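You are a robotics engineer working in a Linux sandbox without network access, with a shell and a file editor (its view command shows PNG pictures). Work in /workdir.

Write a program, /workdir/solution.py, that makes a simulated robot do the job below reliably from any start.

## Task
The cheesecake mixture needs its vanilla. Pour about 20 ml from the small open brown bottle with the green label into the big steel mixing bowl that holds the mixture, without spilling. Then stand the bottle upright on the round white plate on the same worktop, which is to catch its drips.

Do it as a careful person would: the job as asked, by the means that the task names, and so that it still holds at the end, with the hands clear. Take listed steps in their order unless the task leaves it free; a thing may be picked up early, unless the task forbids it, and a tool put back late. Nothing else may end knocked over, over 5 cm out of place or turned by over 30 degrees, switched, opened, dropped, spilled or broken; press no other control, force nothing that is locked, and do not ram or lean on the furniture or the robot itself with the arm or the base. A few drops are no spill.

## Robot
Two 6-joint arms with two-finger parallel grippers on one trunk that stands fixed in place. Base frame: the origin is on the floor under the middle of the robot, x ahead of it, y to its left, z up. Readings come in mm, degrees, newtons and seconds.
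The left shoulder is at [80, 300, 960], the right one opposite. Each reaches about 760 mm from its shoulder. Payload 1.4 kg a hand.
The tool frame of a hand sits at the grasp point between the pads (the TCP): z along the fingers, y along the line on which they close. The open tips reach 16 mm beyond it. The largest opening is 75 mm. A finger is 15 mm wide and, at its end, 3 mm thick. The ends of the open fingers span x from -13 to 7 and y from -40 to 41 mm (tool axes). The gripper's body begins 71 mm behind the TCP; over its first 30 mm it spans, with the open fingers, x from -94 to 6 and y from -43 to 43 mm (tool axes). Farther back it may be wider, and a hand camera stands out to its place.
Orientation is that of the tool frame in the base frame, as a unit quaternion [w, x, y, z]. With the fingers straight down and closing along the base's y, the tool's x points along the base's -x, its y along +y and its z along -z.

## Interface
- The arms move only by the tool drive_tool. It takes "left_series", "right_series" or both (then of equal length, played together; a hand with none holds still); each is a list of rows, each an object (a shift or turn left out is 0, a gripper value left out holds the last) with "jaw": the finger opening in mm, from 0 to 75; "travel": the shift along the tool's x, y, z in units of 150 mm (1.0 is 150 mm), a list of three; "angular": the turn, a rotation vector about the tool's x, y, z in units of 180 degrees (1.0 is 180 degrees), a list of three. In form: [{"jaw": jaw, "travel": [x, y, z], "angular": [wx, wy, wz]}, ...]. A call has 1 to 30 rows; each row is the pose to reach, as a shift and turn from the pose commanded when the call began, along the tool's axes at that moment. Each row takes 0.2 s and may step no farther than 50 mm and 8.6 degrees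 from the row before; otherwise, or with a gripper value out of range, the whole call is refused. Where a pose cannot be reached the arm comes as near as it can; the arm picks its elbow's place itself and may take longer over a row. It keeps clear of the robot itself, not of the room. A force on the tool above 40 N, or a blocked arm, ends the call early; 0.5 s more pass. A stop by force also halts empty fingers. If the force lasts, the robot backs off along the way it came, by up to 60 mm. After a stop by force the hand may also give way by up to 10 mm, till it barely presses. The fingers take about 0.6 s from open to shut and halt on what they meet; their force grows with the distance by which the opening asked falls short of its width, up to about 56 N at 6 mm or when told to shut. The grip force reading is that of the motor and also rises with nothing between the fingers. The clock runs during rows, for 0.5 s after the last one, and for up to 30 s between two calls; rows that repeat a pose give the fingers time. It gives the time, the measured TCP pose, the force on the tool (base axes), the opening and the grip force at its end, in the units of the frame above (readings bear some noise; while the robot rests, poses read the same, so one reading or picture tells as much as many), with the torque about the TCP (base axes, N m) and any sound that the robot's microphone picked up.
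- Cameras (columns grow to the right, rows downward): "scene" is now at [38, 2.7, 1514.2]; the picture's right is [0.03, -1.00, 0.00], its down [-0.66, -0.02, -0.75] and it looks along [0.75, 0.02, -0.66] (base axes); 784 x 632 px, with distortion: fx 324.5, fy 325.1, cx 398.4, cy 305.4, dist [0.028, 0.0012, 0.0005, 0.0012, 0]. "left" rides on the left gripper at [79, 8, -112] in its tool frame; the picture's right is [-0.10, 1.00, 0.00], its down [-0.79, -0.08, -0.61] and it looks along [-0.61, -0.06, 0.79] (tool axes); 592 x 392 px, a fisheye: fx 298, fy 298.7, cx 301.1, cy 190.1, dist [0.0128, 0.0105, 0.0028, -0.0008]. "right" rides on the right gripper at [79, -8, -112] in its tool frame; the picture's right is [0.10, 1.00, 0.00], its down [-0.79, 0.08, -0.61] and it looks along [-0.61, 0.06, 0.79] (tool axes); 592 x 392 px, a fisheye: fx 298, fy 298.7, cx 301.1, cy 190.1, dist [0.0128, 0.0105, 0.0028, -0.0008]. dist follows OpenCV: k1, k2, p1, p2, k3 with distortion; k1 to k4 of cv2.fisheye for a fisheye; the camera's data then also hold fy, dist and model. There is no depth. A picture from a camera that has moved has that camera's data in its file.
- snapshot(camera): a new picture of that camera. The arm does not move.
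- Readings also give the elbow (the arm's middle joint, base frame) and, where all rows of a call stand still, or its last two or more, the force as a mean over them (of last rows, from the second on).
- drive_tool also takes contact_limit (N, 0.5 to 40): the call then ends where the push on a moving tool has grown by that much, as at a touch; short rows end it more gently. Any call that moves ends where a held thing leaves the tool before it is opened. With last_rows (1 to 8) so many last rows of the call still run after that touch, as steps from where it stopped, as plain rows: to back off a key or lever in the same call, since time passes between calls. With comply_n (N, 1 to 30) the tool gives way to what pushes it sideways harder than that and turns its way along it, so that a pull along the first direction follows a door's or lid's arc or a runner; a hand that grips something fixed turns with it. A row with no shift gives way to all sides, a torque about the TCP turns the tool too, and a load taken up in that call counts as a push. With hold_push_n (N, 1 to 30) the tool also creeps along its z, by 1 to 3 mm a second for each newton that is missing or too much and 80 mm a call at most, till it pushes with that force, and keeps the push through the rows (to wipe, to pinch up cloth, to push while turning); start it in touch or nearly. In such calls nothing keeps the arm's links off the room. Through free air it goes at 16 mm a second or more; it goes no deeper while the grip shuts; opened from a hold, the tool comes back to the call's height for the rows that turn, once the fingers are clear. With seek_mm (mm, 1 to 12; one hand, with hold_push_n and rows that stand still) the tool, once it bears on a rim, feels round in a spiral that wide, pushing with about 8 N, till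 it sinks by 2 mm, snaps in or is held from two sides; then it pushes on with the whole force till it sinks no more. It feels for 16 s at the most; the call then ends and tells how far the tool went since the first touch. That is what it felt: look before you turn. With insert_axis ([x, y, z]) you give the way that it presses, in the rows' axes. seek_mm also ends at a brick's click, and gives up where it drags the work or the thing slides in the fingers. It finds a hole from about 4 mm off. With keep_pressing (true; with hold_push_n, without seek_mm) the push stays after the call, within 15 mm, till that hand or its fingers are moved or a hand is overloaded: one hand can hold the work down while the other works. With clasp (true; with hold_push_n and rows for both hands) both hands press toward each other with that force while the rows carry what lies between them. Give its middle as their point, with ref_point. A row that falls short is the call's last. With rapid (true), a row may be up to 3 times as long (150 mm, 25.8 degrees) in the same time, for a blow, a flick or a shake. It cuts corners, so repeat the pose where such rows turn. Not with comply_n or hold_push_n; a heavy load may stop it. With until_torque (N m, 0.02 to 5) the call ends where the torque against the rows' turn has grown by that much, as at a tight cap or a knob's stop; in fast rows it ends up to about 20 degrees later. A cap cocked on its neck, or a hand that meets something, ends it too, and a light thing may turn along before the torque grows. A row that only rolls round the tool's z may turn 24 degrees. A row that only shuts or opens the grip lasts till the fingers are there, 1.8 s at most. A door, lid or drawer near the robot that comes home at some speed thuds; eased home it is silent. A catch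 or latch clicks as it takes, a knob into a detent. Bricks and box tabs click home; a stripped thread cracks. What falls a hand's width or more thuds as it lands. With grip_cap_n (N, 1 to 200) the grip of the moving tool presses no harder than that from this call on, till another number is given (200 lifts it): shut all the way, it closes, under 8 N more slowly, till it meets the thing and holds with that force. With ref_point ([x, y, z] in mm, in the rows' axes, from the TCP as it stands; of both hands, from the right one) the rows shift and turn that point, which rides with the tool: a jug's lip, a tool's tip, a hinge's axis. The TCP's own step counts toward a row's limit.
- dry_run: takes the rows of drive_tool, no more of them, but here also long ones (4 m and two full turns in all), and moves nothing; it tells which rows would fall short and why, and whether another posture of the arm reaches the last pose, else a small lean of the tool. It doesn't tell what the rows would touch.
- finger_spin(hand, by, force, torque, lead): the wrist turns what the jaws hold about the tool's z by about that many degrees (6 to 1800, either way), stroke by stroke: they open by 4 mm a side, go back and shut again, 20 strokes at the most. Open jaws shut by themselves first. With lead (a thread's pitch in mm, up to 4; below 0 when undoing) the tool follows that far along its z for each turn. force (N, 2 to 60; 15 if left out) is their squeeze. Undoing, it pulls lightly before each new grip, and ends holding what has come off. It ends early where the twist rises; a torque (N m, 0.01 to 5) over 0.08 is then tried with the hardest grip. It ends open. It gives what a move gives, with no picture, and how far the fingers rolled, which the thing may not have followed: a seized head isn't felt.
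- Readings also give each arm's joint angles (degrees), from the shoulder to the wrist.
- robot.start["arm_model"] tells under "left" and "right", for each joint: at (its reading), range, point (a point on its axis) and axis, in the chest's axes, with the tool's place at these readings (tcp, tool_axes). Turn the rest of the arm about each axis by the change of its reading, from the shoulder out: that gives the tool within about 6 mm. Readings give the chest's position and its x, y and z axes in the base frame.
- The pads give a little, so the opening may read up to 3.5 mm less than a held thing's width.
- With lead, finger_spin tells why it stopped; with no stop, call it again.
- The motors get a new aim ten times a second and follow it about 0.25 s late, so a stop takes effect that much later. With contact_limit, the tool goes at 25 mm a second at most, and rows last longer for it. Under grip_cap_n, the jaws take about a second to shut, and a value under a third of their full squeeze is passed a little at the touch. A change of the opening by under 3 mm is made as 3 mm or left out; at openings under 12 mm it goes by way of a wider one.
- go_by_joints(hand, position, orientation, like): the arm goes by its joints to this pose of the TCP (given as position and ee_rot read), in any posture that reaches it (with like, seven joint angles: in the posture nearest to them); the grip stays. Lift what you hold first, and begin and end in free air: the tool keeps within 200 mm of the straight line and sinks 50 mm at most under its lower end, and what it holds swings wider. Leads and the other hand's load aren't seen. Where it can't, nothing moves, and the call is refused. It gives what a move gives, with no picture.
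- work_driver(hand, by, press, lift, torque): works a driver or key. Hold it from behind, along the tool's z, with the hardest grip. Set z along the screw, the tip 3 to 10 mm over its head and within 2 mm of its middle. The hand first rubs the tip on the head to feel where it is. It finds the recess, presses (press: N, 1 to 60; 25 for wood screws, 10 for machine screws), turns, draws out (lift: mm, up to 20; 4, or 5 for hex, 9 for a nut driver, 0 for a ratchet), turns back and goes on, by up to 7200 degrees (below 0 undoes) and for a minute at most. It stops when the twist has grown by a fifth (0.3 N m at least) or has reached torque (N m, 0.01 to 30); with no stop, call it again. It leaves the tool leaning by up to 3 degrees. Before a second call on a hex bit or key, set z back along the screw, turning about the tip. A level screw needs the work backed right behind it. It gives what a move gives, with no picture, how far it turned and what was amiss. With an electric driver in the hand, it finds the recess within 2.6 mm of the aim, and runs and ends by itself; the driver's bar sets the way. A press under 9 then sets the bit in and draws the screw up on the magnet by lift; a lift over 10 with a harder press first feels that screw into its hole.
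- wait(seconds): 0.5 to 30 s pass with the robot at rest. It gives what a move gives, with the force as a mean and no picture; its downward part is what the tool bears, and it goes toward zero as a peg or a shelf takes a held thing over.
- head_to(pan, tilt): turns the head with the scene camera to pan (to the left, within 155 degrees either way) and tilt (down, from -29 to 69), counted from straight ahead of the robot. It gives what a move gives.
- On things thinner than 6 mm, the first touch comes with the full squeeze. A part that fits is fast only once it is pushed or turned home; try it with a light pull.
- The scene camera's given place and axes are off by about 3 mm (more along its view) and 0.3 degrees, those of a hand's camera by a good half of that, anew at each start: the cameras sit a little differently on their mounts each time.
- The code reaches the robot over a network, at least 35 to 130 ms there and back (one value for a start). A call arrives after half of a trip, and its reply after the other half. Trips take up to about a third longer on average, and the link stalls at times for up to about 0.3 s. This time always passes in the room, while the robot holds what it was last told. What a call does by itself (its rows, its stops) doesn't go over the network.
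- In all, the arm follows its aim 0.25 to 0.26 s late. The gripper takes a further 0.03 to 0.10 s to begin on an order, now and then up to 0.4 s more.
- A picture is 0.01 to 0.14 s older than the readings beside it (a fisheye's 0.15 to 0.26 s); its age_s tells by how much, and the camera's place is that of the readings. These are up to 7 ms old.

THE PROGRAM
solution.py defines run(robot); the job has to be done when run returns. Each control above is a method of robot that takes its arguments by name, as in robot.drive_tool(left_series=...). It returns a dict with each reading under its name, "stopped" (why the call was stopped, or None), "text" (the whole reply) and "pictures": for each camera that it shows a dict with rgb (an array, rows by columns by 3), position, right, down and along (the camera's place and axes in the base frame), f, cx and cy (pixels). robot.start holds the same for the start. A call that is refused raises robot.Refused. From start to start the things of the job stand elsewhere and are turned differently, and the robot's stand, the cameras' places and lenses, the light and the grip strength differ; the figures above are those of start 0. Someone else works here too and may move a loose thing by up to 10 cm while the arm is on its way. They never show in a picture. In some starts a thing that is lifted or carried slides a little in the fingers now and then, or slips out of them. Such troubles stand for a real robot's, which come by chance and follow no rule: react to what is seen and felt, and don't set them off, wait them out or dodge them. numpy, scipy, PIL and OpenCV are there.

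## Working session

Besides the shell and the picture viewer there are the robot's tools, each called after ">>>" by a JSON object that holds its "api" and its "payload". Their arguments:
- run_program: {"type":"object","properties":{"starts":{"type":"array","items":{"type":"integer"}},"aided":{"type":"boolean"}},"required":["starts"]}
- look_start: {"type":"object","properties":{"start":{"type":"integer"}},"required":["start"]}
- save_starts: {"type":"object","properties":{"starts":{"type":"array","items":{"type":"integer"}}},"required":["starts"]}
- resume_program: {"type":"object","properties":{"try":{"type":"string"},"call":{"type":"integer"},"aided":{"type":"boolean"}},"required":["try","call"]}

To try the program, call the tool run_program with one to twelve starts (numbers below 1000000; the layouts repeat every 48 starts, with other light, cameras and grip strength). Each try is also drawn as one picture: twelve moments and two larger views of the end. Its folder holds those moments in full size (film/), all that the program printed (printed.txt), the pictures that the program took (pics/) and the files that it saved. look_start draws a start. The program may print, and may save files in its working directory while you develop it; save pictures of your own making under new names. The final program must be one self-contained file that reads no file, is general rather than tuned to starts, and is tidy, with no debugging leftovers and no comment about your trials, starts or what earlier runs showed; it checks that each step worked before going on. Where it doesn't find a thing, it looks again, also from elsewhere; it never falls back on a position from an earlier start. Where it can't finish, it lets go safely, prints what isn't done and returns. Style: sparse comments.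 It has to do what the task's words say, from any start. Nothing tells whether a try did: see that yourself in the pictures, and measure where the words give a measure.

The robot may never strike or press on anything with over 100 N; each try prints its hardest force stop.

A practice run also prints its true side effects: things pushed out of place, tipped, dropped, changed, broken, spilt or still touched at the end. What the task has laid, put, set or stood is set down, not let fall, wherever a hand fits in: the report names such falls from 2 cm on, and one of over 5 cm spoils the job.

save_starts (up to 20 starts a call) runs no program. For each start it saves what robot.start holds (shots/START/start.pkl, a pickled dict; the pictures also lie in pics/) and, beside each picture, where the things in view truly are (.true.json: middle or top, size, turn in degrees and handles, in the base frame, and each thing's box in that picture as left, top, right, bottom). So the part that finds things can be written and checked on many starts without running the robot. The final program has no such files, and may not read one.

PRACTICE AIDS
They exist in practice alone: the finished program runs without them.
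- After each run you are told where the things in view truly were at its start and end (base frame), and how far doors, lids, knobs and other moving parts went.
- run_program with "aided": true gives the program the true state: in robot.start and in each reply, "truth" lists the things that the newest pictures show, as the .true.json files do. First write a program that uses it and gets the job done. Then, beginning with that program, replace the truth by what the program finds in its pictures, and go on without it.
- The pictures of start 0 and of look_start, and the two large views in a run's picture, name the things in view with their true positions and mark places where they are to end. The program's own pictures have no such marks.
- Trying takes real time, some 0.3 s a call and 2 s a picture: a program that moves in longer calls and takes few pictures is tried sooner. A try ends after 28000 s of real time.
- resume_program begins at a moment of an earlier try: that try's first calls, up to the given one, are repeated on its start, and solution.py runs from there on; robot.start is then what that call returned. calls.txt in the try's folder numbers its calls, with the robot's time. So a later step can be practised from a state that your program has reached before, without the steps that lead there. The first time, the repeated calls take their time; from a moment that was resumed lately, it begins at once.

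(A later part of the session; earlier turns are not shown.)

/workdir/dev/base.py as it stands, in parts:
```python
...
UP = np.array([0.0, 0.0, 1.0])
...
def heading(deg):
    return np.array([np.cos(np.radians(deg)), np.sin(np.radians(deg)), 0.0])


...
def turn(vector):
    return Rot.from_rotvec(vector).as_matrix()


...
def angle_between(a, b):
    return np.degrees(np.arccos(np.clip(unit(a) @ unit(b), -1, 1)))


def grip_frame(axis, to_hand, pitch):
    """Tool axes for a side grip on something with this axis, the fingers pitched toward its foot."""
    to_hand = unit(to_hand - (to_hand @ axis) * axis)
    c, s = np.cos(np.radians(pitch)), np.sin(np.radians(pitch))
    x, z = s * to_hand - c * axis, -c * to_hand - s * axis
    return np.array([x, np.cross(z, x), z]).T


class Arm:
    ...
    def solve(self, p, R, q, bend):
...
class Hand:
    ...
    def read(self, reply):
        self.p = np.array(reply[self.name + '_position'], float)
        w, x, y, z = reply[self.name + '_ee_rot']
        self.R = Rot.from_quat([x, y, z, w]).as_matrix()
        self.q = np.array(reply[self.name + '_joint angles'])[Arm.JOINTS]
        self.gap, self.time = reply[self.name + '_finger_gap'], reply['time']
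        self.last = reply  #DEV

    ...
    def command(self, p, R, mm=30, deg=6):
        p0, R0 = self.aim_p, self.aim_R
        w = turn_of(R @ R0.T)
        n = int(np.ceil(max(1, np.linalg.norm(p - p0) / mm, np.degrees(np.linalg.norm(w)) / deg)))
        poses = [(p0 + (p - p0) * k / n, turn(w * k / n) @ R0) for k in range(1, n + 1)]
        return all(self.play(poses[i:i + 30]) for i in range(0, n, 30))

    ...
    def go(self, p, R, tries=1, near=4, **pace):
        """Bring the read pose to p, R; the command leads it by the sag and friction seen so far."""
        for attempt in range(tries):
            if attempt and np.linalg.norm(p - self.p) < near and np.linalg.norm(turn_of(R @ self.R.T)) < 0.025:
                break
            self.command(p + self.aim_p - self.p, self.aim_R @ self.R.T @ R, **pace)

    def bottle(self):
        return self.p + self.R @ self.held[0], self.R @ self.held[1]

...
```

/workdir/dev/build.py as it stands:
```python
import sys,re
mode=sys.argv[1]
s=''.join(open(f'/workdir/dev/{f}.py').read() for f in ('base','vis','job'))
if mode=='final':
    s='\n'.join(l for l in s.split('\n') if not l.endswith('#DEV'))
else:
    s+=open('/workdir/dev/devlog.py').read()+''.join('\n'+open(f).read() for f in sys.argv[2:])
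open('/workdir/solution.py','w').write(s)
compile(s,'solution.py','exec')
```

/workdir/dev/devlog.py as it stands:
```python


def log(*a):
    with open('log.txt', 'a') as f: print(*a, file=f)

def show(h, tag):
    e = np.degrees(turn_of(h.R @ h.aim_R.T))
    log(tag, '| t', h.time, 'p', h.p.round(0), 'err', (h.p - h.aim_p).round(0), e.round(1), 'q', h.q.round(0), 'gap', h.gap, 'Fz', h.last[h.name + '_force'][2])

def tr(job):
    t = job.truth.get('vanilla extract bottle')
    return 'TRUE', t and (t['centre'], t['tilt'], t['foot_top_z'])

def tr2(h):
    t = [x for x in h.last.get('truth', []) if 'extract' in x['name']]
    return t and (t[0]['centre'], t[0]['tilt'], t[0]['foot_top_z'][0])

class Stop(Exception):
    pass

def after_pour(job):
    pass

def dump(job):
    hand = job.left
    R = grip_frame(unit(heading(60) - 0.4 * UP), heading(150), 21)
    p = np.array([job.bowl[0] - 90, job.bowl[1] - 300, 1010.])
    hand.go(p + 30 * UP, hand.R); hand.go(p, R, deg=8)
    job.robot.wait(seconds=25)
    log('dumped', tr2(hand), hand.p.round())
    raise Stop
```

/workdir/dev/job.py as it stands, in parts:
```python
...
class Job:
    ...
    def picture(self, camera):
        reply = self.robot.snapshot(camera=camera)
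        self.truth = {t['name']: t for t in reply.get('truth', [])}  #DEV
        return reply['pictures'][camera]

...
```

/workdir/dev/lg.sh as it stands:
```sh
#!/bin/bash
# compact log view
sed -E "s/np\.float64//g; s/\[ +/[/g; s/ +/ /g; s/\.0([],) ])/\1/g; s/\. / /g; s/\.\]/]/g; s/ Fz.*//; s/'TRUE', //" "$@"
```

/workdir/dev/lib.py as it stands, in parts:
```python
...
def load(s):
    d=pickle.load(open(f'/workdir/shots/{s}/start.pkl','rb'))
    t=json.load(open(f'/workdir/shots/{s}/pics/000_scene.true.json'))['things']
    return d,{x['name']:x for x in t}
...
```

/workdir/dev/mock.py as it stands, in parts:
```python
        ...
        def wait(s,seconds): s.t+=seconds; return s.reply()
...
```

```bash
cd /workdir && for s in 1 3 9 2; do echo "== $s"; dev/lg.sh runs/020_start$s/log.txt | grep -E "^tip|flow|tilt error|calm|ONSET|END|dumped" | cut -c1-150; done
```

```text
== 1
tip 4.37 -> 73.38 read 80.07 t 29.9 ([688, 139, 1139], 72, 1091) [14.3 31 61.1 13.7 101.3 91.6]
 tilt error -1.66 1.33 1530 [-5.3 6.3]
tip 3.28 -> 76.50 read 83.03 t 32.8 ([689, 138, 1140], 75, 1094) [14.2 31 61.3 13.7 101.1 95.1]
 tilt error -1.75 1.32 1550 [-5.4 6.3]
tip 1.70 -> 78.01 read 84.48 t 35.5 ([689, 138, 1142], 76, 1097) [14.2 31 61.3 13.6 101.2 96.8]
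 tilt error -1.62 1.3 1546 [-5.5 6.2]
tip 1.64 -> 79.50 read 85.89 t 38.2 ([690, 138, 1143], 78, 1099) [14.2 31 61.3 13.5 101.1 98.5]
 tilt error -1.42 1.29 1414 [-5.4 6.2]
calm [3.6 4 3.2 3.5]
tip 0.80 -> 80.64 read 86.98 t 40.9 ([690, 138, 1144], 79, 1101) [14.2 30.9 61.4 13.5 101.1 99.7]
 flow 0.45 of 5 2.9 2 3.5
tip 0.80 -> 81.29 read 87.60 t 43.5 ([690, 137, 1144], 80, 1102) [14.1 30.9 61.4 13.5 100.9 100.4]
 flow 0.67 of 5 4.3 3 3.5
tip 0.80 -> 81.97 read 88.24 t 46.1 ([690, 138, 1145], 80, 1103) [14.2 30.9 61.4 13.6 101 101.2]
 flow 0.7 of 5 4.4 2.7 3.5
tip 0.40 -> 82.65 read 88.87 t 48.6 ([690, 138, 1146], 81, 1104) [14.2 30.9 61.4 13.6 101.1 102 ]
 flow 0.87 of 5 5.5 2.8 3.5
tip 0.40 -> 82.67 read 88.91 t 51.2 ([690, 138, 1146], 81, 1105) [14.2 30.9 61.4 13.6 101.1 102 ]
 flow 0.8 of 5 5 3 3.5
tip 0.40 -> 83.38 read 89.59 t 53.8 ([690, 138, 1147], 82, 1106) [14.2 30.9 61.3 13.6 101.1 102.8]
 flow 0.63 of 5 4 2.9 3.5
tip 0.40 -> 83.70 read 89.89 t 56.5 ([690, 138, 1147], 82, 1107) [14.3 30.9 61.3 13.6 101.2 103.1]
 flow 0.65 of 5 4.1 2.4 3.5
tip 0.40 -> 84.12 read 90.29 t 59 ([690, 138, 1148], 82, 1108) [14.3 30.8 61.3 13.6 101.1 103.6]
 flow 0.56 of 5 3.6 2.5 3.5
tip 0.40 -> 84.61 read 90.75 t 61.8 ([690, 138, 1148], 83, 1109) [14.3 30.8 61.3 13.6 101.2 104.1]
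 flow 0.67 of 5 4.2 2.5 3.5
tip 0.40 -> 84.81 read 90.95 t 64.3 ([690, 138, 1148], 83, 1109) [14.1 30.8 61.3 13.6 100.9 104.3]
 flow 0.93 of 5 5.9 2.8 3.5
tip 0.40 -> 85.26 read 91.38 t 67 ([691, 138, 1149], 83, 1110) [14.2 30.8 61.3 13.6 101.1 104.8]
 flow 0.82 of 5 5.2 2.6 3.5
tip 0.40 -> 85.63 read 91.73 t 69.5 ([691, 138, 1149], 84, 1111) [14.2 30.8 61.3 13.6 101 105.2]
 flow 2.14 of 5 13.6 2.3 3.5
tip 0.40 -> 86.29 read 92.35 t 72.2 ([691, 139, 1150], 84, 1112) [14.1 30.8 61.3 13.6 101.1 105.9]
 flow 2.24 of 5 14.2 1.6 3.5
ONSET 85.45 error -1.64
tip 0.90 -> 86.81 read 92.85 t 74.8 ([691, 138, 1150], 85, 1113) [14.1 30.8 61.3 13.4 101 106.5]
tip 0.90 -> 87.71 read 93.66 t 75.6 ([691, 139, 1150], 86, 1113) [14.2 30.8 61.4 13.6 101.2 107.8]
tip 0.90 -> 88.82 read 94.74 t 76.5 ([691, 139, 1151], 87, 1115) [14.2 30.8 61.3 13.5 101 108.9]
tip 0.90 -> 89.49 read 95.35 t 77.3 ([692, 139, 1152], 87, 1116) [14.2 30.8 61.4 13.5 101.2 109.7]
tip 0.47 -> 89.94 read 95.77 t 78.2 ([692, 139, 1152], 88, 1117) [14.1 30.8 61.4 13.5 101 110.2]
END 90.03 goal 89.96 84.8
tip -24.03 -> 67.60 read 74.59 t 86.4 ([686, 140, 1139], 67, 1087) [14.1 30.7 61.3 13.4 101 84.7]
dumped ([629, -34, 975], 105, 932) [603 -33 1007]
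== 3
tip 4.80 -> 73.75 read 76.74 t 29.8 ([632, 107, 1145], 74, 1095) [16.9 26.1 70.5 14.7 98.7 89.5]
 tilt error -0.24 1.17 1295 [1.4 2.6]
tip 1.50 -> 75.24 read 78.22 t 31.6 ([633, 107, 1146], 76, 1097) [16.9 26.1 70.6 14.6 98.7 91.3]
 tilt error -0.05 1.16 1335 [1.4 2.5]
tip 1.41 -> 76.79 read 79.75 t 33.5 ([633, 107, 1147], 77, 1100) [17 26.1 70.6 14.5 98.9 93.1]
 tilt error -0.68 1.2 1367 [1.4 2.6]
tip 1.46 -> 77.96 read 80.91 t 35.4 ([633, 107, 1148], 79, 1102) [16.9 26.1 70.6 14.6 98.8 94.5]
 tilt error 0.73 1.18 1321 [1.8 2.6]
calm [2.3 3.1 2.1 2.7]
tip 0.80 -> 78.90 read 81.85 t 37.3 ([634, 107, 1149], 80, 1103) [16.9 26.1 70.6 14.6 98.8 95.6]
 flow 0.76 of 5 3.4 2.2 2.5
tip 0.80 -> 79.91 read 82.85 t 38.9 ([634, 107, 1149], 81, 1105) [16.9 26.1 70.6 14.6 98.8 96.7]
 flow 0.47 of 5 2.1 2.2 2.5
tip 0.80 -> 80.76 read 83.69 t 40.6 ([634, 107, 1150], 81, 1106) [16.8 26 70.6 14.6 98.7 97.8]
 flow 0.47 of 5 2.1 2.3 2.5
tip 0.40 -> 80.76 read 83.69 t 42.3 ([634, 107, 1150], 81, 1107) [16.9 26.1 70.5 14.6 98.8 97.8]
 flow 0.68 of 5 3 2.3 2.5
tip 0.40 -> 81.26 read 84.19 t 44 ([634, 107, 1151], 82, 1108) [16.9 26 70.5 14.6 98.8 98.4]
 flow 0.48 of 5 2.2 2.2 2.5
tip 0.40 -> 81.82 read 84.74 t 45.7 ([634, 107, 1151], 83, 1109) [16.9 26 70.6 14.6 98.8 99 ]
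 flow 0.52 of 5 2.4 2.1 2.5
tip 0.40 -> 82.36 read 85.28 t 47.4 ([634, 107, 1151], 83, 1110) [17 26 70.6 14.6 98.8 99.7]
 flow 0.59 of 5 2.6 2.2 2.5
tip 0.40 -> 82.36 read 85.28 t 49.3 ([634, 107, 1152], 83, 1110) [16.9 26 70.5 14.6 98.8 99.7]
 flow 0.54 of 5 2.4 2.1 2.5
tip 0.40 -> 82.95 read 85.86 t 51 ([634, 107, 1152], 84, 1111) [16.9 26 70.6 14.6 98.8 100.3]
 flow 0.46 of 5 2.1 2.1 2.5
tip 0.40 -> 83.48 read 86.38 t 52.6 ([635, 107, 1152], 84, 1112) [16.9 26 70.5 14.6 98.8 101 ]
 flow 0.46 of 5 2 2 2.5
tip 0.40 -> 83.48 read 86.38 t 54.4 ([635, 107, 1153], 84, 1112) [16.9 26 70.5 14.6 98.8 101 ]
 flow 0.5 of 5 2.2 2.3 2.5
tip 0.40 -> 84.02 read 86.91 t 56.1 ([635, 107, 1153], 85, 1113) [16.9 26 70.5 14.6 98.8 101.7]
 flow 0.6 of 5 2.8 2.4 2.5
tip 0.40 -> 84.65 read 87.54 t 57.8 ([635, 107, 1153], 85, 1114) [17 26 70.5 14.6 98.9 102.4]
 flow 0.6 of 5 2.7 2.3 2.5
tip 0.40 -> 85.21 read 88.09 t 59.6 ([635, 107, 1154], 86, 1115) [16.9 26 70.5 14.6 98.8 103 ]
 flow 1.75 of 5 7.9 2.1 2.5
tip 0.40 -> 85.21 read 88.09 t 61.3 ([635, 107, 1154], 86, 1115) [16.9 25.9 70.5 14.6 98.8 103 ]
 flow 0.47 of 5 2.1 2.1 2.5
tip 0.40 -> 85.70 read 88.58 t 63.1 ([635, 107, 1154], 87, 1116) [16.9 25.9 70.5 14.6 98.8 103.6]
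 flow 2.24 of 5 10.1 2.1 2.5
ONSET 84.93 error -0.15
tip 0.90 -> 86.64 read 89.50 t 64.8 ([635, 108, 1155], 87, 1118) [16.9 26 70.5 14.6 98.8 104.8]
tip 0.90 -> 87.56 read 90.41 t 65.6 ([635, 108, 1156], 88, 1119) [16.9 26 70.5 14.6 98.8 105.9]
tip 0.90 -> 88.37 read 91.21 t 66.4 ([636, 108, 1156], 89, 1121) [17 26 70.5 14.6 98.8 106.9]
tip 0.90 -> 89.36 read 92.19 t 67.2 ([636, 108, 1157], 90, 1122) [17 25.9 70.5 14.6 98.8 108.1]
tip 0.19 -> 89.24 read 92.07 t 67.9 ([636, 108, 1157], 90, 1122) [17 26 70.5 14.6 98.8 108.1]
tip 0.31 -> 89.91 read 92.73 t 68.7 ([636, 108, 1157], 91, 1122) [17 25.9 70.6 14.6 98.9 108.8]
END 89.91 goal 89.56 75.2
tip -23.91 -> 66.77 read 69.83 t 76.8 ([631, 108, 1142], 67, 1087) [16.9 25.8 71 14 98.8 81.1]
dumped ([567, -57, 1009], 109, 958) [568 -60 1010]
== 9
tip 5.59 -> 73.41 read 72.34 t 34 ([667, 141, 1146], 74, 1096) [12.1 32.5 59.5 18.5 93.1 80.8]
 tilt error 0.16 1.33 1184 [-0.4 -1.6]
tip 1.43 -> 74.89 read 73.86 t 36.8 ([667, 140, 1146], 75, 1098) [12 32.6 59.5 18.6 93 82.5]
 tilt error -0.56 1.31 1403 [0 -1.6]
tip 1.80 -> 76.73 read 75.73 t 39.6 ([667, 140, 1148], 77, 1101) [12 32.5 59.5 18.7 92.9 84.7]
 tilt error 0.28 1.31 1251 [-0.2 -1.6]
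tip 1.11 -> 77.70 read 76.71 t 42.3 ([667, 140, 1149], 78, 1104) [12 32.5 59.5 18.6 93 85.8]
 tilt error 0.02 1.32 1182 [-0.5 -1.6]
calm [3 5.2 4.5 3.2]
tip 0.80 -> 78.76 read 77.78 t 45.1 ([668, 140, 1151], 79, 1106) [12 32.5 59.5 18.4 93 86.9]
 flow 0.45 of 5 3.1 2.3 3.8
tip 0.80 -> 79.22 read 78.26 t 47.7 ([668, 140, 1150], 80, 1106) [12 32.5 59.5 18.6 93 87.7]
 flow 0.61 of 5 4.2 2.9 3.8
tip 0.80 -> 80.28 read 79.34 t 50.3 ([668, 140, 1151], 81, 1108) [12.1 32.5 59.5 18.7 92.9 88.9]
 flow 0.63 of 5 4.3 3.1 3.8
tip 0.40 -> 80.93 read 79.99 t 53.1 ([668, 140, 1152], 81, 1109) [12.1 32.3 60 18.2 93 89.6]
 flow 0.59 of 5 4.1 2.4 3.8
tip 0.40 -> 80.92 read 79.98 t 55.6 ([668, 140, 1152], 81, 1109) [12 32.2 60 18.1 93 89.6]
 flow 0.47 of 5 3.3 2.5 3.8
tip 0.40 -> 81.39 read 80.46 t 58.2 ([667, 140, 1153], 82, 1111) [12.1 32.3 59.7 18.6 93 90.4]
 flow 0.71 of 5 4.9 3.2 3.8
tip 0.40 -> 82.27 read 81.35 t 60.9 ([668, 140, 1154], 83, 1113) [11.9 32.2 59.7 18.4 92.8 91 ]
 flow 0.39 of 5 2.7 3.1 3.8
tip 0.40 -> 82.27 read 81.36 t 63.6 ([667, 140, 1155], 83, 1113) [12 32.3 59.5 18.7 92.8 91.2]
 flow 0.65 of 5 4.5 2.9 3.8
tip 0.40 -> 82.70 read 81.79 t 66.2 ([668, 141, 1156], 83, 1115) [11.9 32.2 59.5 18.5 93 91.6]
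 flow 0.35 of 5 2.4 2.3 3.8
tip 0.40 -> 83.28 read 82.38 t 68.8 ([668, 141, 1156], 84, 1116) [12 32.2 59.5 18.5 93.1 92.4]
 flow 1.13 of 5 7.8 2.3 3.8
tip 0.40 -> 83.46 read 82.56 t 71.4 ([668, 141, 1157], 84, 1116) [11.9 32.2 59.5 18.5 92.9 92.6]
 flow 0.61 of 5 4.2 3.4 3.8
tip 0.40 -> 84.03 read 83.15 t 74 ([668, 141, 1157], 85, 1118) [12 32.2 59.5 18.5 93.1 93.4]
 flow 0.44 of 5 3 2.1 3.8
tip 0.40 -> 84.24 read 83.36 t 76.7 ([668, 141, 1158], 85, 1118) [12 32.2 59.5 18.5 92.9 93.5]
 flow 0.64 of 5 4.4 2.6 3.8
tip 0.40 -> 84.94 read 84.07 t 79.4 ([668, 141, 1158], 85, 1119) [12 32.2 59.5 18.5 93 94.3]
 flow 1.56 of 5 10.8 2.2 3.8
tip 0.40 -> 85.06 read 84.19 t 82.1 ([668, 141, 1158], 86, 1120) [11.9 32.2 59.5 18.5 92.9 94.5]
 flow 0.85 of 5 5.9 2.4 3.8
tip 0.40 -> 85.48 read 84.63 t 84.8 ([668, 141, 1159], 86, 1121) [11.9 32.1 59.5 18.5 93 95 ]
 flow 1.45 of 5 10 2.4 3.8
ONSET 84.59 error 0.09
tip 0.90 -> 86.46 read 85.62 t 87.4 ([669, 141, 1160], 87, 1123) [12 32.1 59.5 18.5 93.1 96.2]
tip 0.90 -> 87.15 read 86.33 t 88.2 ([669, 141, 1160], 88, 1124) [11.9 32.1 59.5 18.5 92.8 97 ]
tip 0.90 -> 88.38 read 87.57 t 89 ([669, 141, 1162], 89, 1127) [11.9 32.1 59.5 18.3 92.9 98.4]
tip 0.82 -> 89.02 read 88.23 t 90 ([669, 141, 1162], 90, 1128) [12.1 32.2 59.4 18.5 93 99.4]
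tip 0.18 -> 89.42 read 88.63 t 90.8 ([669, 141, 1163], 90, 1129) [12 32.1 59.4 18.4 92.9 99.6]
END 89.4 goal 89.2 97.5
tip -23.40 -> 66.84 read 65.62 t 99.2 ([665, 143, 1149], 67, 1096) [11.9 32.1 59.4 17.9 92.8 72.3]
dumped ([600, -28, 1009], 113, 957) [600 -37 1011]
== 2
tip 5.80 -> 73.54 read 74.03 t 28.9 ([647, 142, 1140], 74, 1091) [10 30.6 65.4 17.2 86.1 82.6]
 tilt error 0.57 1.32 1567 [4.1 0.6]
tip 0.89 -> 74.49 read 75.01 t 31 ([647, 142, 1142], 75, 1094) [10 30.5 65.5 16.9 86 83.6]
 tilt error 0.88 1.29 917 [4.2 0.7]
tip 1.28 -> 75.73 read 76.34 t 33.1 ([647, 142, 1143], 76, 1096) [9.9 30.5 65.5 16.9 85.8 85.2]
 tilt error 0.79 1.31 1389 [4.1 0.6]
tip 1.49 -> 77.42 read 78.13 t 35.1 ([647, 142, 1144], 78, 1098) [9.9 30.4 65.7 16.8 85.8 87.4]
 tilt error 0.98 1.31 1383 [4 0.7]
calm [4.2 2.7 4.1 2.5]
tip 0.80 -> 78.15 read 78.90 t 37.2 ([648, 142, 1145], 79, 1100) [9.9 30.3 65.7 16.8 85.8 88.3]
 flow 0.56 of 5 3.4 1.4 3.4
tip 0.80 -> 78.95 read 79.75 t 39.1 ([648, 142, 1145], 80, 1101) [9.9 30.4 65.7 16.8 85.9 89.3]
 flow 0.7 of 5 4.3 1.9 3.4
tip 0.80 -> 79.59 read 80.44 t 41.1 ([648, 142, 1146], 81, 1102) [9.9 30.4 65.7 16.8 85.9 90.3]
 flow 0.52 of 5 3.2 2.5 3.4
tip 0.40 -> 80.07 read 80.94 t 43 ([648, 142, 1147], 81, 1103) [10 30.4 65.7 16.7 85.9 90.9]
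 flow 0.74 of 5 4.5 2.7 3.4
tip 0.40 -> 80.56 read 81.47 t 45 ([648, 142, 1147], 82, 1104) [9.8 30.4 65.7 16.7 85.8 91.5]
 flow 0.68 of 5 4.2 2.9 3.4
tip 0.40 -> 80.81 read 81.72 t 47.1 ([648, 142, 1147], 82, 1105) [9.8 30.3 65.7 16.7 85.9 91.9]
 flow 0.6 of 5 3.7 2.3 3.4
tip 0.40 -> 81.12 read 82.07 t 49.2 ([648, 142, 1147], 82, 1105) [9.9 30.3 65.6 17 85.8 92.4]
 flow 0.82 of 5 5 3 3.4
tip 0.40 -> 81.59 read 82.58 t 51.1 ([648, 142, 1148], 83, 1106) [9.8 30.3 65.7 16.9 85.9 93.1]
 flow 0.61 of 5 3.7 2.1 3.4
tip 0.40 -> 81.59 read 82.58 t 53 ([648, 143, 1148], 83, 1106) [9.9 30.3 65.7 16.9 85.9 93.1]
 flow 0.72 of 5 4.4 2.6 3.4
tip 0.40 -> 82.14 read 83.18 t 55 ([649, 143, 1149], 83, 1107) [9.8 30.4 65.6 17 85.9 93.8]
 flow 0.78 of 5 4.8 3.1 3.4
tip 0.40 -> 82.75 read 83.80 t 56.9 ([649, 143, 1149], 84, 1109) [9.8 30.3 65.7 16.9 85.9 94.4]
 flow 0.63 of 5 3.9 2.1 3.4
tip 0.40 -> 83.36 read 84.42 t 59 ([649, 143, 1150], 85, 1110) [9.9 30.2 65.8 16.6 86 95.1]
 flow 0.6 of 5 3.7 1.7 3.4
tip 0.40 -> 83.21 read 84.33 t 61 ([648, 142, 1150], 85, 1110) [9.8 30.4 65.4 17.3 85.7 95.2]
 flow 1.44 of 5 9.3 4.3 3.4
tip 0.40 -> 83.81 read 84.95 t 62.9 ([649, 143, 1150], 85, 1111) [9.9 30.3 65.5 17.2 85.8 95.9]
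 flow 1.27 of 5 7.7 2.1 3.4
ONSET 83.29 error 0.84
tip 0.90 -> 84.61 read 85.82 t 64.9 ([649, 143, 1151], 86, 1113) [9.8 30.3 65.4 17.3 85.8 97.1]
tip 0.90 -> 85.55 read 86.79 t 65.7 ([649, 143, 1153], 87, 1115) [9.9 30.3 65.5 16.9 85.8 98.1]
tip 0.90 -> 86.46 read 87.76 t 66.4 ([650, 143, 1153], 88, 1117) [9.8 30.3 65.5 17 85.8 99.4]
tip 0.90 -> 87.33 read 88.69 t 67.2 ([650, 143, 1154], 89, 1119) [9.8 30.3 65.5 16.9 85.8 100.7]
tip 0.51 -> 87.93 read 89.35 t 68.1 ([650, 143, 1155], 90, 1120) [9.8 30.3 65.5 17 85.8 101.5]
END 88.04 goal 87.83 74.7
tip -22.04 -> 67.03 read 67.02 t 76.3 ([645, 145, 1141], 67, 1087) [9.9 30.2 65.5 16.5 85.8 73.8]
dumped ([571, -27, 1003], 109, 953) [589 -32 992]
```

```bash
cd /workdir && cat dev/x_fill.py; python3 - <<'E'
import pickle
s=pickle.load(open('/workdir/shots/1/start.pkl','rb'))
print(s['arm_model']['left']['range'])
E
python3 - <<'E'
import re
p='/workdir/dev/devlog.py'
s=open(p).read()
s=s.replace("""    job.robot.wait(seconds=25)
""","""    job.robot.wait(seconds=6)
    hand.command(hand.aim_p + 40 * UP, turn(hand.aim_R[:, 2] * np.radians(38) * np.sign(hand.aim_R[:, 2] @ heading(150))) @ hand.aim_R)
    hand.read(job.robot.wait(seconds=20))
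    job.picture('left'); log(tr(job))
""")
open(p,'w').write(s)
E
```

```text
Job.carry_to_bowl = dump
[[-148.0, 173.0], [-88.0, 118.0], [0.0, 0.0], [2.0, 175.0], [-88.0, 88.0], [2.0, 178.0], [-118.0, 118.0]]
```

```bash
cd /workdir && cat > /tmp/t.py <<'E'
import pickle,sys
exec(open('/workdir/dev/base.py').read())
s=pickle.load(open('/workdir/shots/1/start.pkl','rb'))
a=Arm(s,'left')
p=np.array([595,-34,1050.])
for tilt in (112,125,135,145):
  for az in (0,20,40,60):
    for e in (0,20,40,60):
        t=np.radians(tilt); toward=heading(az)
        axis=UP*np.cos(t)+toward*np.sin(t); top=UP*np.sin(t)-toward*np.cos(t)
        R=grip_frame(axis,heading(az+90)*np.cos(np.radians(e))+top*np.sin(np.radians(e)),26)
        q=a.solve(p,R,np.array([-20,30,60,14,100,90.]),25)
        if q is not None: print(tilt,az,e,q.round())
E
python3 /tmp/t.py
```

```text
112 40 20 [ 16.  61.  48.  -2.  26. 104.]
112 60 20 [ 19.  45.  78. -24.  48. 112.]
112 60 40 [ 18.  52.  50.  22.  41. 103.]
```

```bash
cd /workdir && cat > /tmp/t.py <<'E'
import pickle,sys
exec(open('/workdir/dev/base.py').read())
s=pickle.load(open('/workdir/shots/1/start.pkl','rb'))
a=Arm(s,'left')
for z in (1100,1200):
 p=np.array([595,-34,z])
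 for tilt in (125,135):
  for az in (20,40,60,80,100):
    for e in (-60,-40,-20,0,20,40,60):
        t=np.radians(tilt); toward=heading(az)
        axis=UP*np.cos(t)+toward*np.sin(t); top=UP*np.sin(t)-toward*np.cos(t)
        R=grip_frame(axis,heading(az+90)*np.cos(np.radians(e))+top*np.sin(np.radians(e)),26)
        q=a.solve(p,R,np.array([10,30,60,14,70,90.]),25)
        if q is not None: print(z,tilt,az,e,q.round())
E
python3 /tmp/t.py
```

```text
1100 125 80 -20 [ 30.  53.  89. -83.  97. 113.]
1200 125 60 -60 [ 29.  81.  28. -82.  95. 107.]
1200 125 80 -40 [ 32.  56.  70. -84. 103. 100.]
1200 125 80 -20 [ 30.  42.  84. -67.  97. 113.]
1200 125 100 -20 [ 36.  44.  82. -71. 118.  99.]
1200 135 60 -60 [ 32.  81.  28. -82. 105. 109.]
1200 135 100 -20 [ 37.  49.  77. -75. 124. 104.]
```

```bash
cd /workdir && python3 - <<'E'
p='/workdir/dev/devlog.py'
s=open(p).read()
i=s.index('def dump(job)')
s=s[:i]+'''def dump(job):
    hand = job.left
    def frame(tilt, az, e):
        t, e, toward = np.radians(tilt), np.radians(e), heading(az)
        axis, top = UP * np.cos(t) + toward * np.sin(t), UP * np.sin(t) - toward * np.cos(t)
        return grip_frame(axis, heading(az + 90) * np.cos(e) + top * np.sin(e), 26)
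    p = np.array([job.bowl[0] - 90, job.bowl[1] - 330, 1100.])
    hand.go(p, hand.R); hand.go(p, frame(105, 90, 0), deg=8)
    job.robot.wait(seconds=8)
    hand.go(p + 100 * UP, frame(135, 100, -20), deg=8)
    hand.read(job.robot.wait(seconds=15))
    job.picture('left')
    log('dumped', tr2(hand), tr(job), hand.p.round(), angle_between(hand.bottle()[1], UP))
    raise Stop
'''
open(p,'w').write(s)
E
python3 dev/build.py dev dev/x_fill.py
```

```text
(no output)
```

>>> {"api": "run_program", "payload": {"starts": [1,2,3,9,12,43], "aided": true}}

```text
start 1: the program ran to its end; ended at 51 s after 24 calls; force stops 0; side effects: vanilla bottle tipped; spilled 78 ml or g; vanilla bottle is still touched; something was spilt; picture: runs/021_start1/film.png
truly, at the start (base frame, mm): vanilla extract bottle middle [549.0, 106.0, 962.0], turned -88.0 degrees; steel mixing bowl middle [685.0, 266.0, 973.0], turned -45.0 degrees; side plate middle [697.0, -187.0, 910.0], turned 126.0 degrees; hand mixer middle [463.0, 361.0, 1002.0], turned -26.0 degrees; beater middle [563.0, 294.0, 1057.0], turned 64.0 degrees; beater middle [579.0, 326.0, 1057.0], turned 64.0 degrees; front left ring key middle [678.0, 162.0, 903.0], slid to -0.0 (shut 0.0, open 2.0); back left ring key middle [697.0, 144.0, 903.0], slid to -0.0 (shut 0.0, open 2.0); front right ring key middle [715.0, 125.0, 903.0], slid to -0.0 (shut 0.0, open 2.0); back right ring key middle [733.0, 107.0, 903.0], slid to -0.0 (shut 0.0, open 2.0); right pan cupboard door middle [427.0, 321.0, 509.0], turned to 0.0 degrees (shut 0.0, open 92.0); hob minus key middle [759.0, 81.0, 903.0], slid to -0.0 (shut 0.0, open 2.0); bamboo chopping board middle [642.0, 542.0, 911.0], turned -47.0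 degrees; hob plus key middle [779.0, 61.0, 903.0], slid to -0.0 (shut 0.0, open 2.0); strawberry middle [617.0, 589.0, 941.0], turned -25.0 degrees; top baking drawer middle [799.0, -170.0, 756.0], slid to 0.0 (shut 0.0, open 380.0)
truly, at the end (base frame, mm): vanilla extract bottle middle [643.0, -70.0, 1184.0], turned 131.0 degrees; steel mixing bowl middle [685.0, 266.0, 973.0], turned -45.0 degrees; side plate middle [697.0, -187.0, 910.0], turned 126.0 degrees; black bottle cap middle [820.0, -113.0, 908.0], turned -45.0 degrees; hob plus key middle [779.0, 61.0, 903.0], slid to -0.0 (shut 0.0, open 2.0); hob minus key middle [759.0, 81.0, 903.0], slid to -0.0 (shut 0.0, open 2.0); hob power key middle [805.0, 35.0, 903.0], slid to -0.0 (shut 0.0, open 2.0); back right ring key middle [733.0, 107.0, 903.0], slid to -0.0 (shut 0.0, open 2.0); front right ring key middle [715.0, 125.0, 903.0], slid to -0.0 (shut 0.0, open 2.0); back left ring key middle [697.0, 144.0, 903.0], slid to -0.0 (shut 0.0, open 2.0); front left ring key middle [678.0, 162.0, 903.0], slid to -0.0 (shut 0.0, open 2.0); beater middle [563.0, 294.0, 1057.0], turned 64.0 degrees; beater middle [579.0, 326.0, 1057.0], turned 64.0 degrees; mixer cord middle [881.0, 151.0, 909.0]
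truly, parts that move: front left ring key slides from 0 (shut) to 2 (open) mm: -0 at the start, -0 to -0 on the way, -0 at the end; back left ring key slides from 0 (shut) to 2 (open) mm: -0 at the start, -0 to -0 on the way, -0 at the end; front right ring key slides from 0 (shut) to 2 (open) mm: -0 at the start, -0 to -0 on the way, -0 at the end; back right ring key slides from 0 (shut) to 2 (open) mm: -0 at the start, -0 to -0 on the way, -0 at the end; right pan cupboard door turns from 0 (shut) to 92 (open) degrees: 0 at the start, 0 to 0 on the way, 0 at the end; hob minus key slides from 0 (shut) to 2 (open) mm: -0 at the start, -0 to -0 on the way, -0 at the end; hob plus key slides from 0 (shut) to 2 (open) mm: -0 at the start, -0 to -0 on the way, -0 at the end; top baking drawer slides from 0 (shut) to 380 (open) mm: 0 at the start, 0 to 0 on the way, 0 at the end
The vanilla is poured and the bottle stands on the plate.

start 2: the program ran to its end; ended at 51 s after 25 calls; force stops 0; side effects: vanilla bottle tipped; spilled 66 ml or g; vanilla bottle is still touched; something was spilt; picture: runs/021_start2/film.png
truly, at the start (base frame, mm): vanilla extract bottle middle [581.0, 60.0, 962.0], turned -159.0 degrees; steel mixing bowl middle [685.0, 266.0, 973.0], turned -45.0 degrees; side plate middle [706.0, -228.0, 910.0], turned -146.0 degrees; hand mixer middle [463.0, 361.0, 1002.0], turned -26.0 degrees; beater middle [563.0, 294.0, 1057.0], turned 64.0 degrees; beater middle [579.0, 326.0, 1057.0], turned 64.0 degrees; front left ring key middle [678.0, 162.0, 903.0], slid to -0.0 (shut 0.0, open 2.0); back left ring key middle [697.0, 144.0, 903.0], slid to -0.0 (shut 0.0, open 2.0); front right ring key middle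 [715.0, 125.0, 903.0], slid to -0.0 (shut 0.0, open 2.0); right pan cupboard door middle [427.0, 321.0, 509.0], turned to 0.0 degrees (shut 0.0, open 92.0); bamboo chopping board middle [642.0, 542.0, 911.0], turned -47.0 degrees; strawberry middle [617.0, 589.0, 941.0], turned -25.0 degrees; top baking drawer middle [799.0, -170.0, 756.0], slid to 0.0 (shut 0.0, open 380.0)
truly, at the end (base frame, mm): vanilla extract bottle middle [565.0, -58.0, 1212.0], turned -164.0 degrees; steel mixing bowl middle [685.0, 266.0, 973.0], turned -45.0 degrees; side plate middle [706.0, -228.0, 910.0], turned -146.0 degrees; beater middle [563.0, 294.0, 1057.0], turned 64.0 degrees; back right ring key middle [733.0, 107.0, 903.0], slid to -0.0 (shut 0.0, open 2.0); front right ring key middle [715.0, 125.0, 903.0], slid to -0.0 (shut 0.0, open 2.0); hob minus key middle [759.0, 81.0, 903.0], slid to -0.0 (shut 0.0, open 2.0); back left ring key middle [697.0, 144.0, 903.0], slid to -0.0 (shut 0.0, open 2.0); hob plus key middle [779.0, 61.0, 903.0], slid to -0.0 (shut 0.0, open 2.0); front left ring key middle [678.0, 162.0, 903.0], slid to -0.0 (shut 0.0, open 2.0); black bottle cap middle [820.0, -113.0, 908.0], turned -45.0 degrees; hob power key middle [805.0, 35.0, 903.0], slid to -0.0 (shut 0.0, open 2.0); beater middle [579.0, 326.0, 1057.0], turned 64.0 degrees
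truly, parts that move: front left ring key slides from 0 (shut) to 2 (open) mm: -0 at the start, -0 to -0 on the way, -0 at the end; back left ring key slides from 0 (shut) to 2 (open) mm: -0 at the start, -0 to -0 on the way, -0 at the end; front right ring key slides from 0 (shut) to 2 (open) mm: -0 at the start, -0 to -0 on the way, -0 at the end; right pan cupboard door turns from 0 (shut) to 92 (open) degrees: 0 at the start, 0 to 0 on the way, 0 at the end; top baking drawer slides from 0 (shut) to 380 (open) mm: 0 at the start, 0 to 0 on the way, 0 at the end; back right ring key slides from 0 (shut) to 2 (open) mm: -0 at the start, -0 to -0 on the way, -0 at the end; hob minus key slides from 0 (shut) to 2 (open) mm: -0 at the start, -0 to -0 on the way, -0 at the end; hob plus key slides from 0 (shut) to 2 (open) mm: -0 at the start, -0 to -0 on the way, -0 at the end
The vanilla is poured and the bottle stands on the plate.

start 3: the program ran to its end; ended at 53 s after 29 calls; force stops 0; side effects: vanilla bottle tipped; spilled 64 ml or g; vanilla bottle is still touched; something was spilt; picture: runs/021_start3/film.png
truly, at the start (base frame, mm): vanilla extract bottle middle [648.0, -40.0, 962.0], turned 86.0 degrees; steel mixing bowl middle [649.0, 231.0, 973.0], turned -45.0 degrees; side plate middle [614.0, -225.0, 910.0], turned -42.0 degrees; mixer speed switch middle [368.0, 355.0, 1014.0], slid to -0.0 (shut 0.0, open 21.0); hand mixer middle [428.0, 326.0, 1002.0], turned -26.0 degrees; beater middle [528.0, 258.0, 1057.0], turned 64.0 degrees; beater middle [543.0, 291.0, 1057.0], turned 64.0 degrees; front left ring key middle [643.0, 127.0, 903.0], slid to -0.0 (shut 0.0, open 2.0); right pan cupboard door middle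 [391.0, 286.0, 509.0], turned to 0.0 degrees (shut 0.0, open 92.0); back left ring key middle [661.0, 108.0, 903.0], slid to -0.0 (shut 0.0, open 2.0); top baking drawer middle [764.0, -205.0, 756.0], slid to 0.0 (shut 0.0, open 380.0); bamboo chopping board middle [607.0, 507.0, 911.0], turned -47.0 degrees; front right ring key middle [680.0, 90.0, 903.0], slid to -0.0 (shut 0.0, open 2.0); black bottle cap middle [785.0, -148.0, 908.0], turned -45.0 degrees; strawberry middle [582.0, 554.0, 941.0], turned -25.0 degrees; back right ring key middle [698.0, 71.0, 903.0], slid to -0.0 (shut 0.0, open 2.0)
truly, at the end (base frame, mm): vanilla extract bottle middle [554.0, -86.0, 1196.0], turned -84.0 degrees; steel mixing bowl middle [649.0, 231.0, 973.0], turned -45.0 degrees; side plate middle [614.0, -225.0, 910.0], turned -42.0 degrees; beater middle [528.0, 258.0, 1057.0], turned 64.0 degrees; back right ring key middle [698.0, 71.0, 903.0], slid to -0.0 (shut 0.0, open 2.0); hob minus key middle [724.0, 45.0, 903.0], slid to -0.0 (shut 0.0, open 2.0); front right ring key middle [680.0, 90.0, 903.0], slid to -0.0 (shut 0.0, open 2.0); hob plus key middle [744.0, 25.0, 903.0], slid to -0.0 (shut 0.0, open 2.0); black bottle cap middle [785.0, -148.0, 908.0], turned -45.0 degrees; back left ring key middle [661.0, 108.0, 903.0], slid to -0.0 (shut 0.0, open 2.0); hob power key middle [770.0, -1.0, 903.0], slid to -0.0 (shut 0.0, open 2.0); front left ring key middle [643.0, 127.0, 903.0], slid to -0.0 (shut 0.0, open 2.0); beater middle [543.0, 291.0, 1057.0], turned 64.0 degrees
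truly, parts that move: mixer speed switch slides from 0 (shut) to 21 (open) mm: -0 at the start, -0 to -0 on the way, -0 at the end; front left ring key slides from 0 (shut) to 2 (open) mm: -0 at the start, -0 to -0 on the way, -0 at the end; right pan cupboard door turns from 0 (shut) to 92 (open) degrees: 0 at the start, 0 to 0 on the way, 0 at the end; back left ring key slides from 0 (shut) to 2 (open) mm: -0 at the start, -0 to -0 on the way, -0 at the end; top baking drawer slides from 0 (shut) to 380 (open) mm: 0 at the start, 0 to 0 on the way, 0 at the end; front right ring key slides from 0 (shut) to 2 (open) mm: -0 at the start, -0 to -0 on the way, -0 at the end; back right ring key slides from 0 (shut) to 2 (open) mm: -0 at the start, -0 to -0 on the way, -0 at the end; hob minus key slides from 0 (shut) to 2 (open) mm: -0 at the start, -0 to -0 on the way, -0 at the end
The vanilla is poured and the bottle stands on the plate.

start 9: the program ran to its end; ended at 52 s after 25 calls; force stops 0; side effects: vanilla bottle tipped; spilled 71 ml or g; vanilla bottle is still touched; something was spilt; picture: runs/021_start9/film.png
truly, at the start (base frame, mm): vanilla extract bottle middle [586.0, -47.0, 962.0], turned 159.0 degrees; steel mixing bowl middle [685.0, 266.0, 973.0], turned -45.0 degrees; side plate middle [668.0, -209.0, 910.0], turned 130.0 degrees; hand mixer middle [463.0, 361.0, 1002.0], turned -26.0 degrees; beater middle [563.0, 294.0, 1057.0], turned 64.0 degrees; beater middle [579.0, 326.0, 1057.0], turned 64.0 degrees; front left ring key middle [678.0, 162.0, 903.0], slid to -0.0 (shut 0.0, open 2.0); back left ring key middle [697.0, 144.0, 903.0], slid to -0.0 (shut 0.0, open 2.0); front right ring key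 middle [715.0, 125.0, 903.0], slid to -0.0 (shut 0.0, open 2.0); back right ring key middle [733.0, 107.0, 903.0], slid to -0.0 (shut 0.0, open 2.0); right pan cupboard door middle [427.0, 321.0, 509.0], turned to 0.0 degrees (shut 0.0, open 92.0); hob minus key middle [759.0, 81.0, 903.0], slid to -0.0 (shut 0.0, open 2.0); bamboo chopping board middle [642.0, 542.0, 911.0], turned -47.0 degrees; hob plus key middle [779.0, 61.0, 903.0], slid to -0.0 (shut 0.0, open 2.0); strawberry middle [617.0, 589.0, 941.0], turned -25.0 degrees; top baking drawer middle [799.0, -170.0, 756.0], slid to 0.0 (shut 0.0, open 380.0)
truly, at the end (base frame, mm): vanilla extract bottle middle [593.0, -63.0, 1201.0], turned -164.0 degrees; steel mixing bowl middle [685.0, 266.0, 973.0], turned -45.0 degrees; side plate middle [668.0, -209.0, 910.0], turned 130.0 degrees; black bottle cap middle [820.0, -113.0, 908.0], turned -45.0 degrees; hob minus key middle [759.0, 81.0, 903.0], slid to -0.0 (shut 0.0, open 2.0); back right ring key middle [733.0, 107.0, 903.0], slid to -0.0 (shut 0.0, open 2.0); hob plus key middle [779.0, 61.0, 903.0], slid to -0.0 (shut 0.0, open 2.0); front right ring key middle [715.0, 125.0, 903.0], slid to -0.0 (shut 0.0, open 2.0); beater middle [563.0, 294.0, 1057.0], turned 64.0 degrees; hob power key middle [805.0, 35.0, 903.0], slid to -0.0 (shut 0.0, open 2.0); back left ring key middle [697.0, 144.0, 903.0], slid to -0.0 (shut 0.0, open 2.0); front left ring key middle [678.0, 162.0, 903.0], slid to -0.0 (shut 0.0, open 2.0); beater middle [579.0, 326.0, 1057.0], turned 64.0 degrees
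truly, parts that move: front left ring key slides from 0 (shut) to 2 (open) mm: -0 at the start, -0 to -0 on the way, -0 at the end; back left ring key slides from 0 (shut) to 2 (open) mm: -0 at the start, -0 to -0 on the way, -0 at the end; front right ring key slides from 0 (shut) to 2 (open) mm: -0 at the start, -0 to -0 on the way, -0 at the end; back right ring key slides from 0 (shut) to 2 (open) mm: -0 at the start, -0 to -0 on the way, -0 at the end; right pan cupboard door turns from 0 (shut) to 92 (open) degrees: 0 at the start, 0 to 0 on the way, 0 at the end; hob minus key slides from 0 (shut) to 2 (open) mm: -0 at the start, -0 to -0 on the way, -0 at the end; hob plus key slides from 0 (shut) to 2 (open) mm: -0 at the start, -0 to -0 on the way, -0 at the end; top baking drawer slides from 0 (shut) to 380 (open) mm: 0 at the start, 0 to 0 on the way, 0 at the end
The vanilla is poured and the bottle stands on the plate.

start 12: the program ran to its end; ended at 49 s after 24 calls; force stops 0; side effects: vanilla bottle tipped; spilled 60 ml or g; vanilla bottle is still touched; something was spilt; picture: runs/021_start12/film.png
truly, at the start (base frame, mm): vanilla extract bottle middle [563.0, 55.0, 962.0], turned 173.0 degrees; steel mixing bowl middle [720.0, 302.0, 973.0], turned -45.0 degrees; side plate middle [692.0, -132.0, 910.0], turned -152.0 degrees; mixer speed switch middle [438.0, 425.0, 1014.0], slid to -0.0 (shut 0.0, open 21.0); hand mixer middle [498.0, 397.0, 1002.0], turned -26.0 degrees; beater eject button middle [444.0, 423.0, 1062.0], slid to -0.0 (shut 0.0, open 5.0); beater middle [599.0, 329.0, 1057.0], turned 64.0 degrees; beater middle [614.0, 361.0, 1057.0], turned 64.0 degrees; right pan cupboard door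 middle [462.0, 357.0, 509.0], turned to 0.0 degrees (shut 0.0, open 92.0); front left ring key middle [713.0, 197.0, 903.0], slid to -0.0 (shut 0.0, open 2.0); back left ring key middle [732.0, 179.0, 903.0], slid to -0.0 (shut 0.0, open 2.0); dessert glass middle [449.0, 723.0, 941.0], turned -45.0 degrees
truly, at the end (base frame, mm): vanilla extract bottle middle [631.0, -20.0, 1196.0], turned -168.0 degrees; steel mixing bowl middle [720.0, 302.0, 973.0], turned -45.0 degrees; side plate middle [692.0, -132.0, 910.0], turned -152.0 degrees; hob minus key middle [795.0, 116.0, 903.0], slid to -0.0 (shut 0.0, open 2.0); black bottle cap middle [856.0, -78.0, 908.0], turned -45.0 degrees; back right ring key middle [769.0, 142.0, 903.0], slid to -0.0 (shut 0.0, open 2.0); hob plus key middle [815.0, 96.0, 903.0], slid to -0.0 (shut 0.0, open 2.0); front right ring key middle [750.0, 161.0, 903.0], slid to -0.0 (shut 0.0, open 2.0); beater middle [599.0, 329.0, 1057.0], turned 64.0 degrees; back left ring key middle [732.0, 179.0, 903.0], slid to -0.0 (shut 0.0, open 2.0); hob power key middle [841.0, 70.0, 903.0], slid to -0.0 (shut 0.0, open 2.0); front left ring key middle [713.0, 197.0, 903.0], slid to -0.0 (shut 0.0, open 2.0); beater middle [614.0, 361.0, 1057.0], turned 64.0 degrees
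truly, parts that move: mixer speed switch slides from 0 (shut) to 21 (open) mm: -0 at the start, -0 to -0 on the way, -0 at the end; beater eject button slides from 0 (shut) to 5 (open) mm: -0 at the start, -0 to -0 on the way, -0 at the end; right pan cupboard door turns from 0 (shut) to 92 (open) degrees: 0 at the start, 0 to 0 on the way, 0 at the end; front left ring key slides from 0 (shut) to 2 (open) mm: -0 at the start, -0 to -0 on the way, -0 at the end; back left ring key slides from 0 (shut) to 2 (open) mm: -0 at the start, -0 to -0 on the way, -0 at the end; front right ring key slides from 0 (shut) to 2 (open) mm: -0 at the start, -0 to -0 on the way, -0 at the end; back right ring key slides from 0 (shut) to 2 (open) mm: -0 at the start, -0 to -0 on the way, -0 at the end; hob minus key slides from 0 (shut) to 2 (open) mm: -0 at the start, -0 to -0 on the way, -0 at the end
The vanilla is poured and the bottle stands on the plate.

start 43: the program ran to its end; ended at 55 s after 31 calls; force stops 0; side effects: vanilla bottle tipped; spilled 79 ml or g; vanilla bottle is still touched; something was spilt; picture: runs/021_start43/film.png
truly, at the start (base frame, mm): vanilla extract bottle middle [667.0, 1.0, 962.0], turned -100.0 degrees; steel mixing bowl middle [685.0, 266.0, 973.0], turned -45.0 degrees; side plate middle [704.0, -246.0, 910.0], turned 30.0 degrees; hand mixer middle [463.0, 361.0, 1002.0], turned -26.0 degrees; beater middle [563.0, 294.0, 1057.0], turned 64.0 degrees; beater middle [579.0, 326.0, 1057.0], turned 64.0 degrees; front left ring key middle [678.0, 162.0, 903.0], slid to -0.0 (shut 0.0, open 2.0); back left ring key middle [697.0, 144.0, 903.0], slid to -0.0 (shut 0.0, open 2.0); front right ring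 key middle [715.0, 125.0, 903.0], slid to -0.0 (shut 0.0, open 2.0); back right ring key middle [733.0, 107.0, 903.0], slid to -0.0 (shut 0.0, open 2.0); right pan cupboard door middle [427.0, 321.0, 509.0], turned to 0.0 degrees (shut 0.0, open 92.0); hob minus key middle [759.0, 81.0, 903.0], slid to -0.0 (shut 0.0, open 2.0); bamboo chopping board middle [642.0, 542.0, 911.0], turned -47.0 degrees; hob plus key middle [779.0, 61.0, 903.0], slid to -0.0 (shut 0.0, open 2.0); strawberry middle [617.0, 589.0, 941.0], turned -25.0 degrees; top baking drawer middle [799.0, -170.0, 756.0], slid to 0.0 (shut 0.0, open 380.0)
truly, at the end (base frame, mm): vanilla extract bottle middle [613.0, -63.0, 1195.0], turned 105.0 degrees; steel mixing bowl middle [685.0, 266.0, 973.0], turned -45.0 degrees; side plate middle [704.0, -246.0, 910.0], turned 30.0 degrees; black bottle cap middle [820.0, -113.0, 908.0], turned -45.0 degrees; hob minus key middle [759.0, 81.0, 903.0], slid to -0.0 (shut 0.0, open 2.0); hob plus key middle [779.0, 61.0, 903.0], slid to -0.0 (shut 0.0, open 2.0); back right ring key middle [733.0, 107.0, 903.0], slid to -0.0 (shut 0.0, open 2.0); front right ring key middle [715.0, 125.0, 903.0], slid to -0.0 (shut 0.0, open 2.0); hob power key middle [805.0, 35.0, 903.0], slid to -0.0 (shut 0.0, open 2.0); back left ring key middle [697.0, 144.0, 903.0], slid to -0.0 (shut 0.0, open 2.0); beater middle [563.0, 294.0, 1057.0], turned 64.0 degrees; front left ring key middle [678.0, 162.0, 903.0], slid to -0.0 (shut 0.0, open 2.0); beater middle [579.0, 326.0, 1057.0], turned 64.0 degrees; mixer cord middle [881.0, 151.0, 909.0]
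truly, parts that move: front left ring key slides from 0 (shut) to 2 (open) mm: -0 at the start, -0 to -0 on the way, -0 at the end; back left ring key slides from 0 (shut) to 2 (open) mm: -0 at the start, -0 to -0 on the way, -0 at the end; front right ring key slides from 0 (shut) to 2 (open) mm: -0 at the start, -0 to -0 on the way, -0 at the end; back right ring key slides from 0 (shut) to 2 (open) mm: -0 at the start, -0 to -0 on the way, -0 at the end; right pan cupboard door turns from 0 (shut) to 92 (open) degrees: 0 at the start, 0 to 0 on the way, 0 at the end; hob minus key slides from 0 (shut) to 2 (open) mm: -0 at the start, -0 to -0 on the way, -0 at the end; hob plus key slides from 0 (shut) to 2 (open) mm: -0 at the start, -0 to -0 on the way, -0 at the end; top baking drawer slides from 0 (shut) to 380 (open) mm: 0 at the start, 0 to 0 on the way, 0 at the end
The vanilla is poured and the bottle stands on the plate.
```

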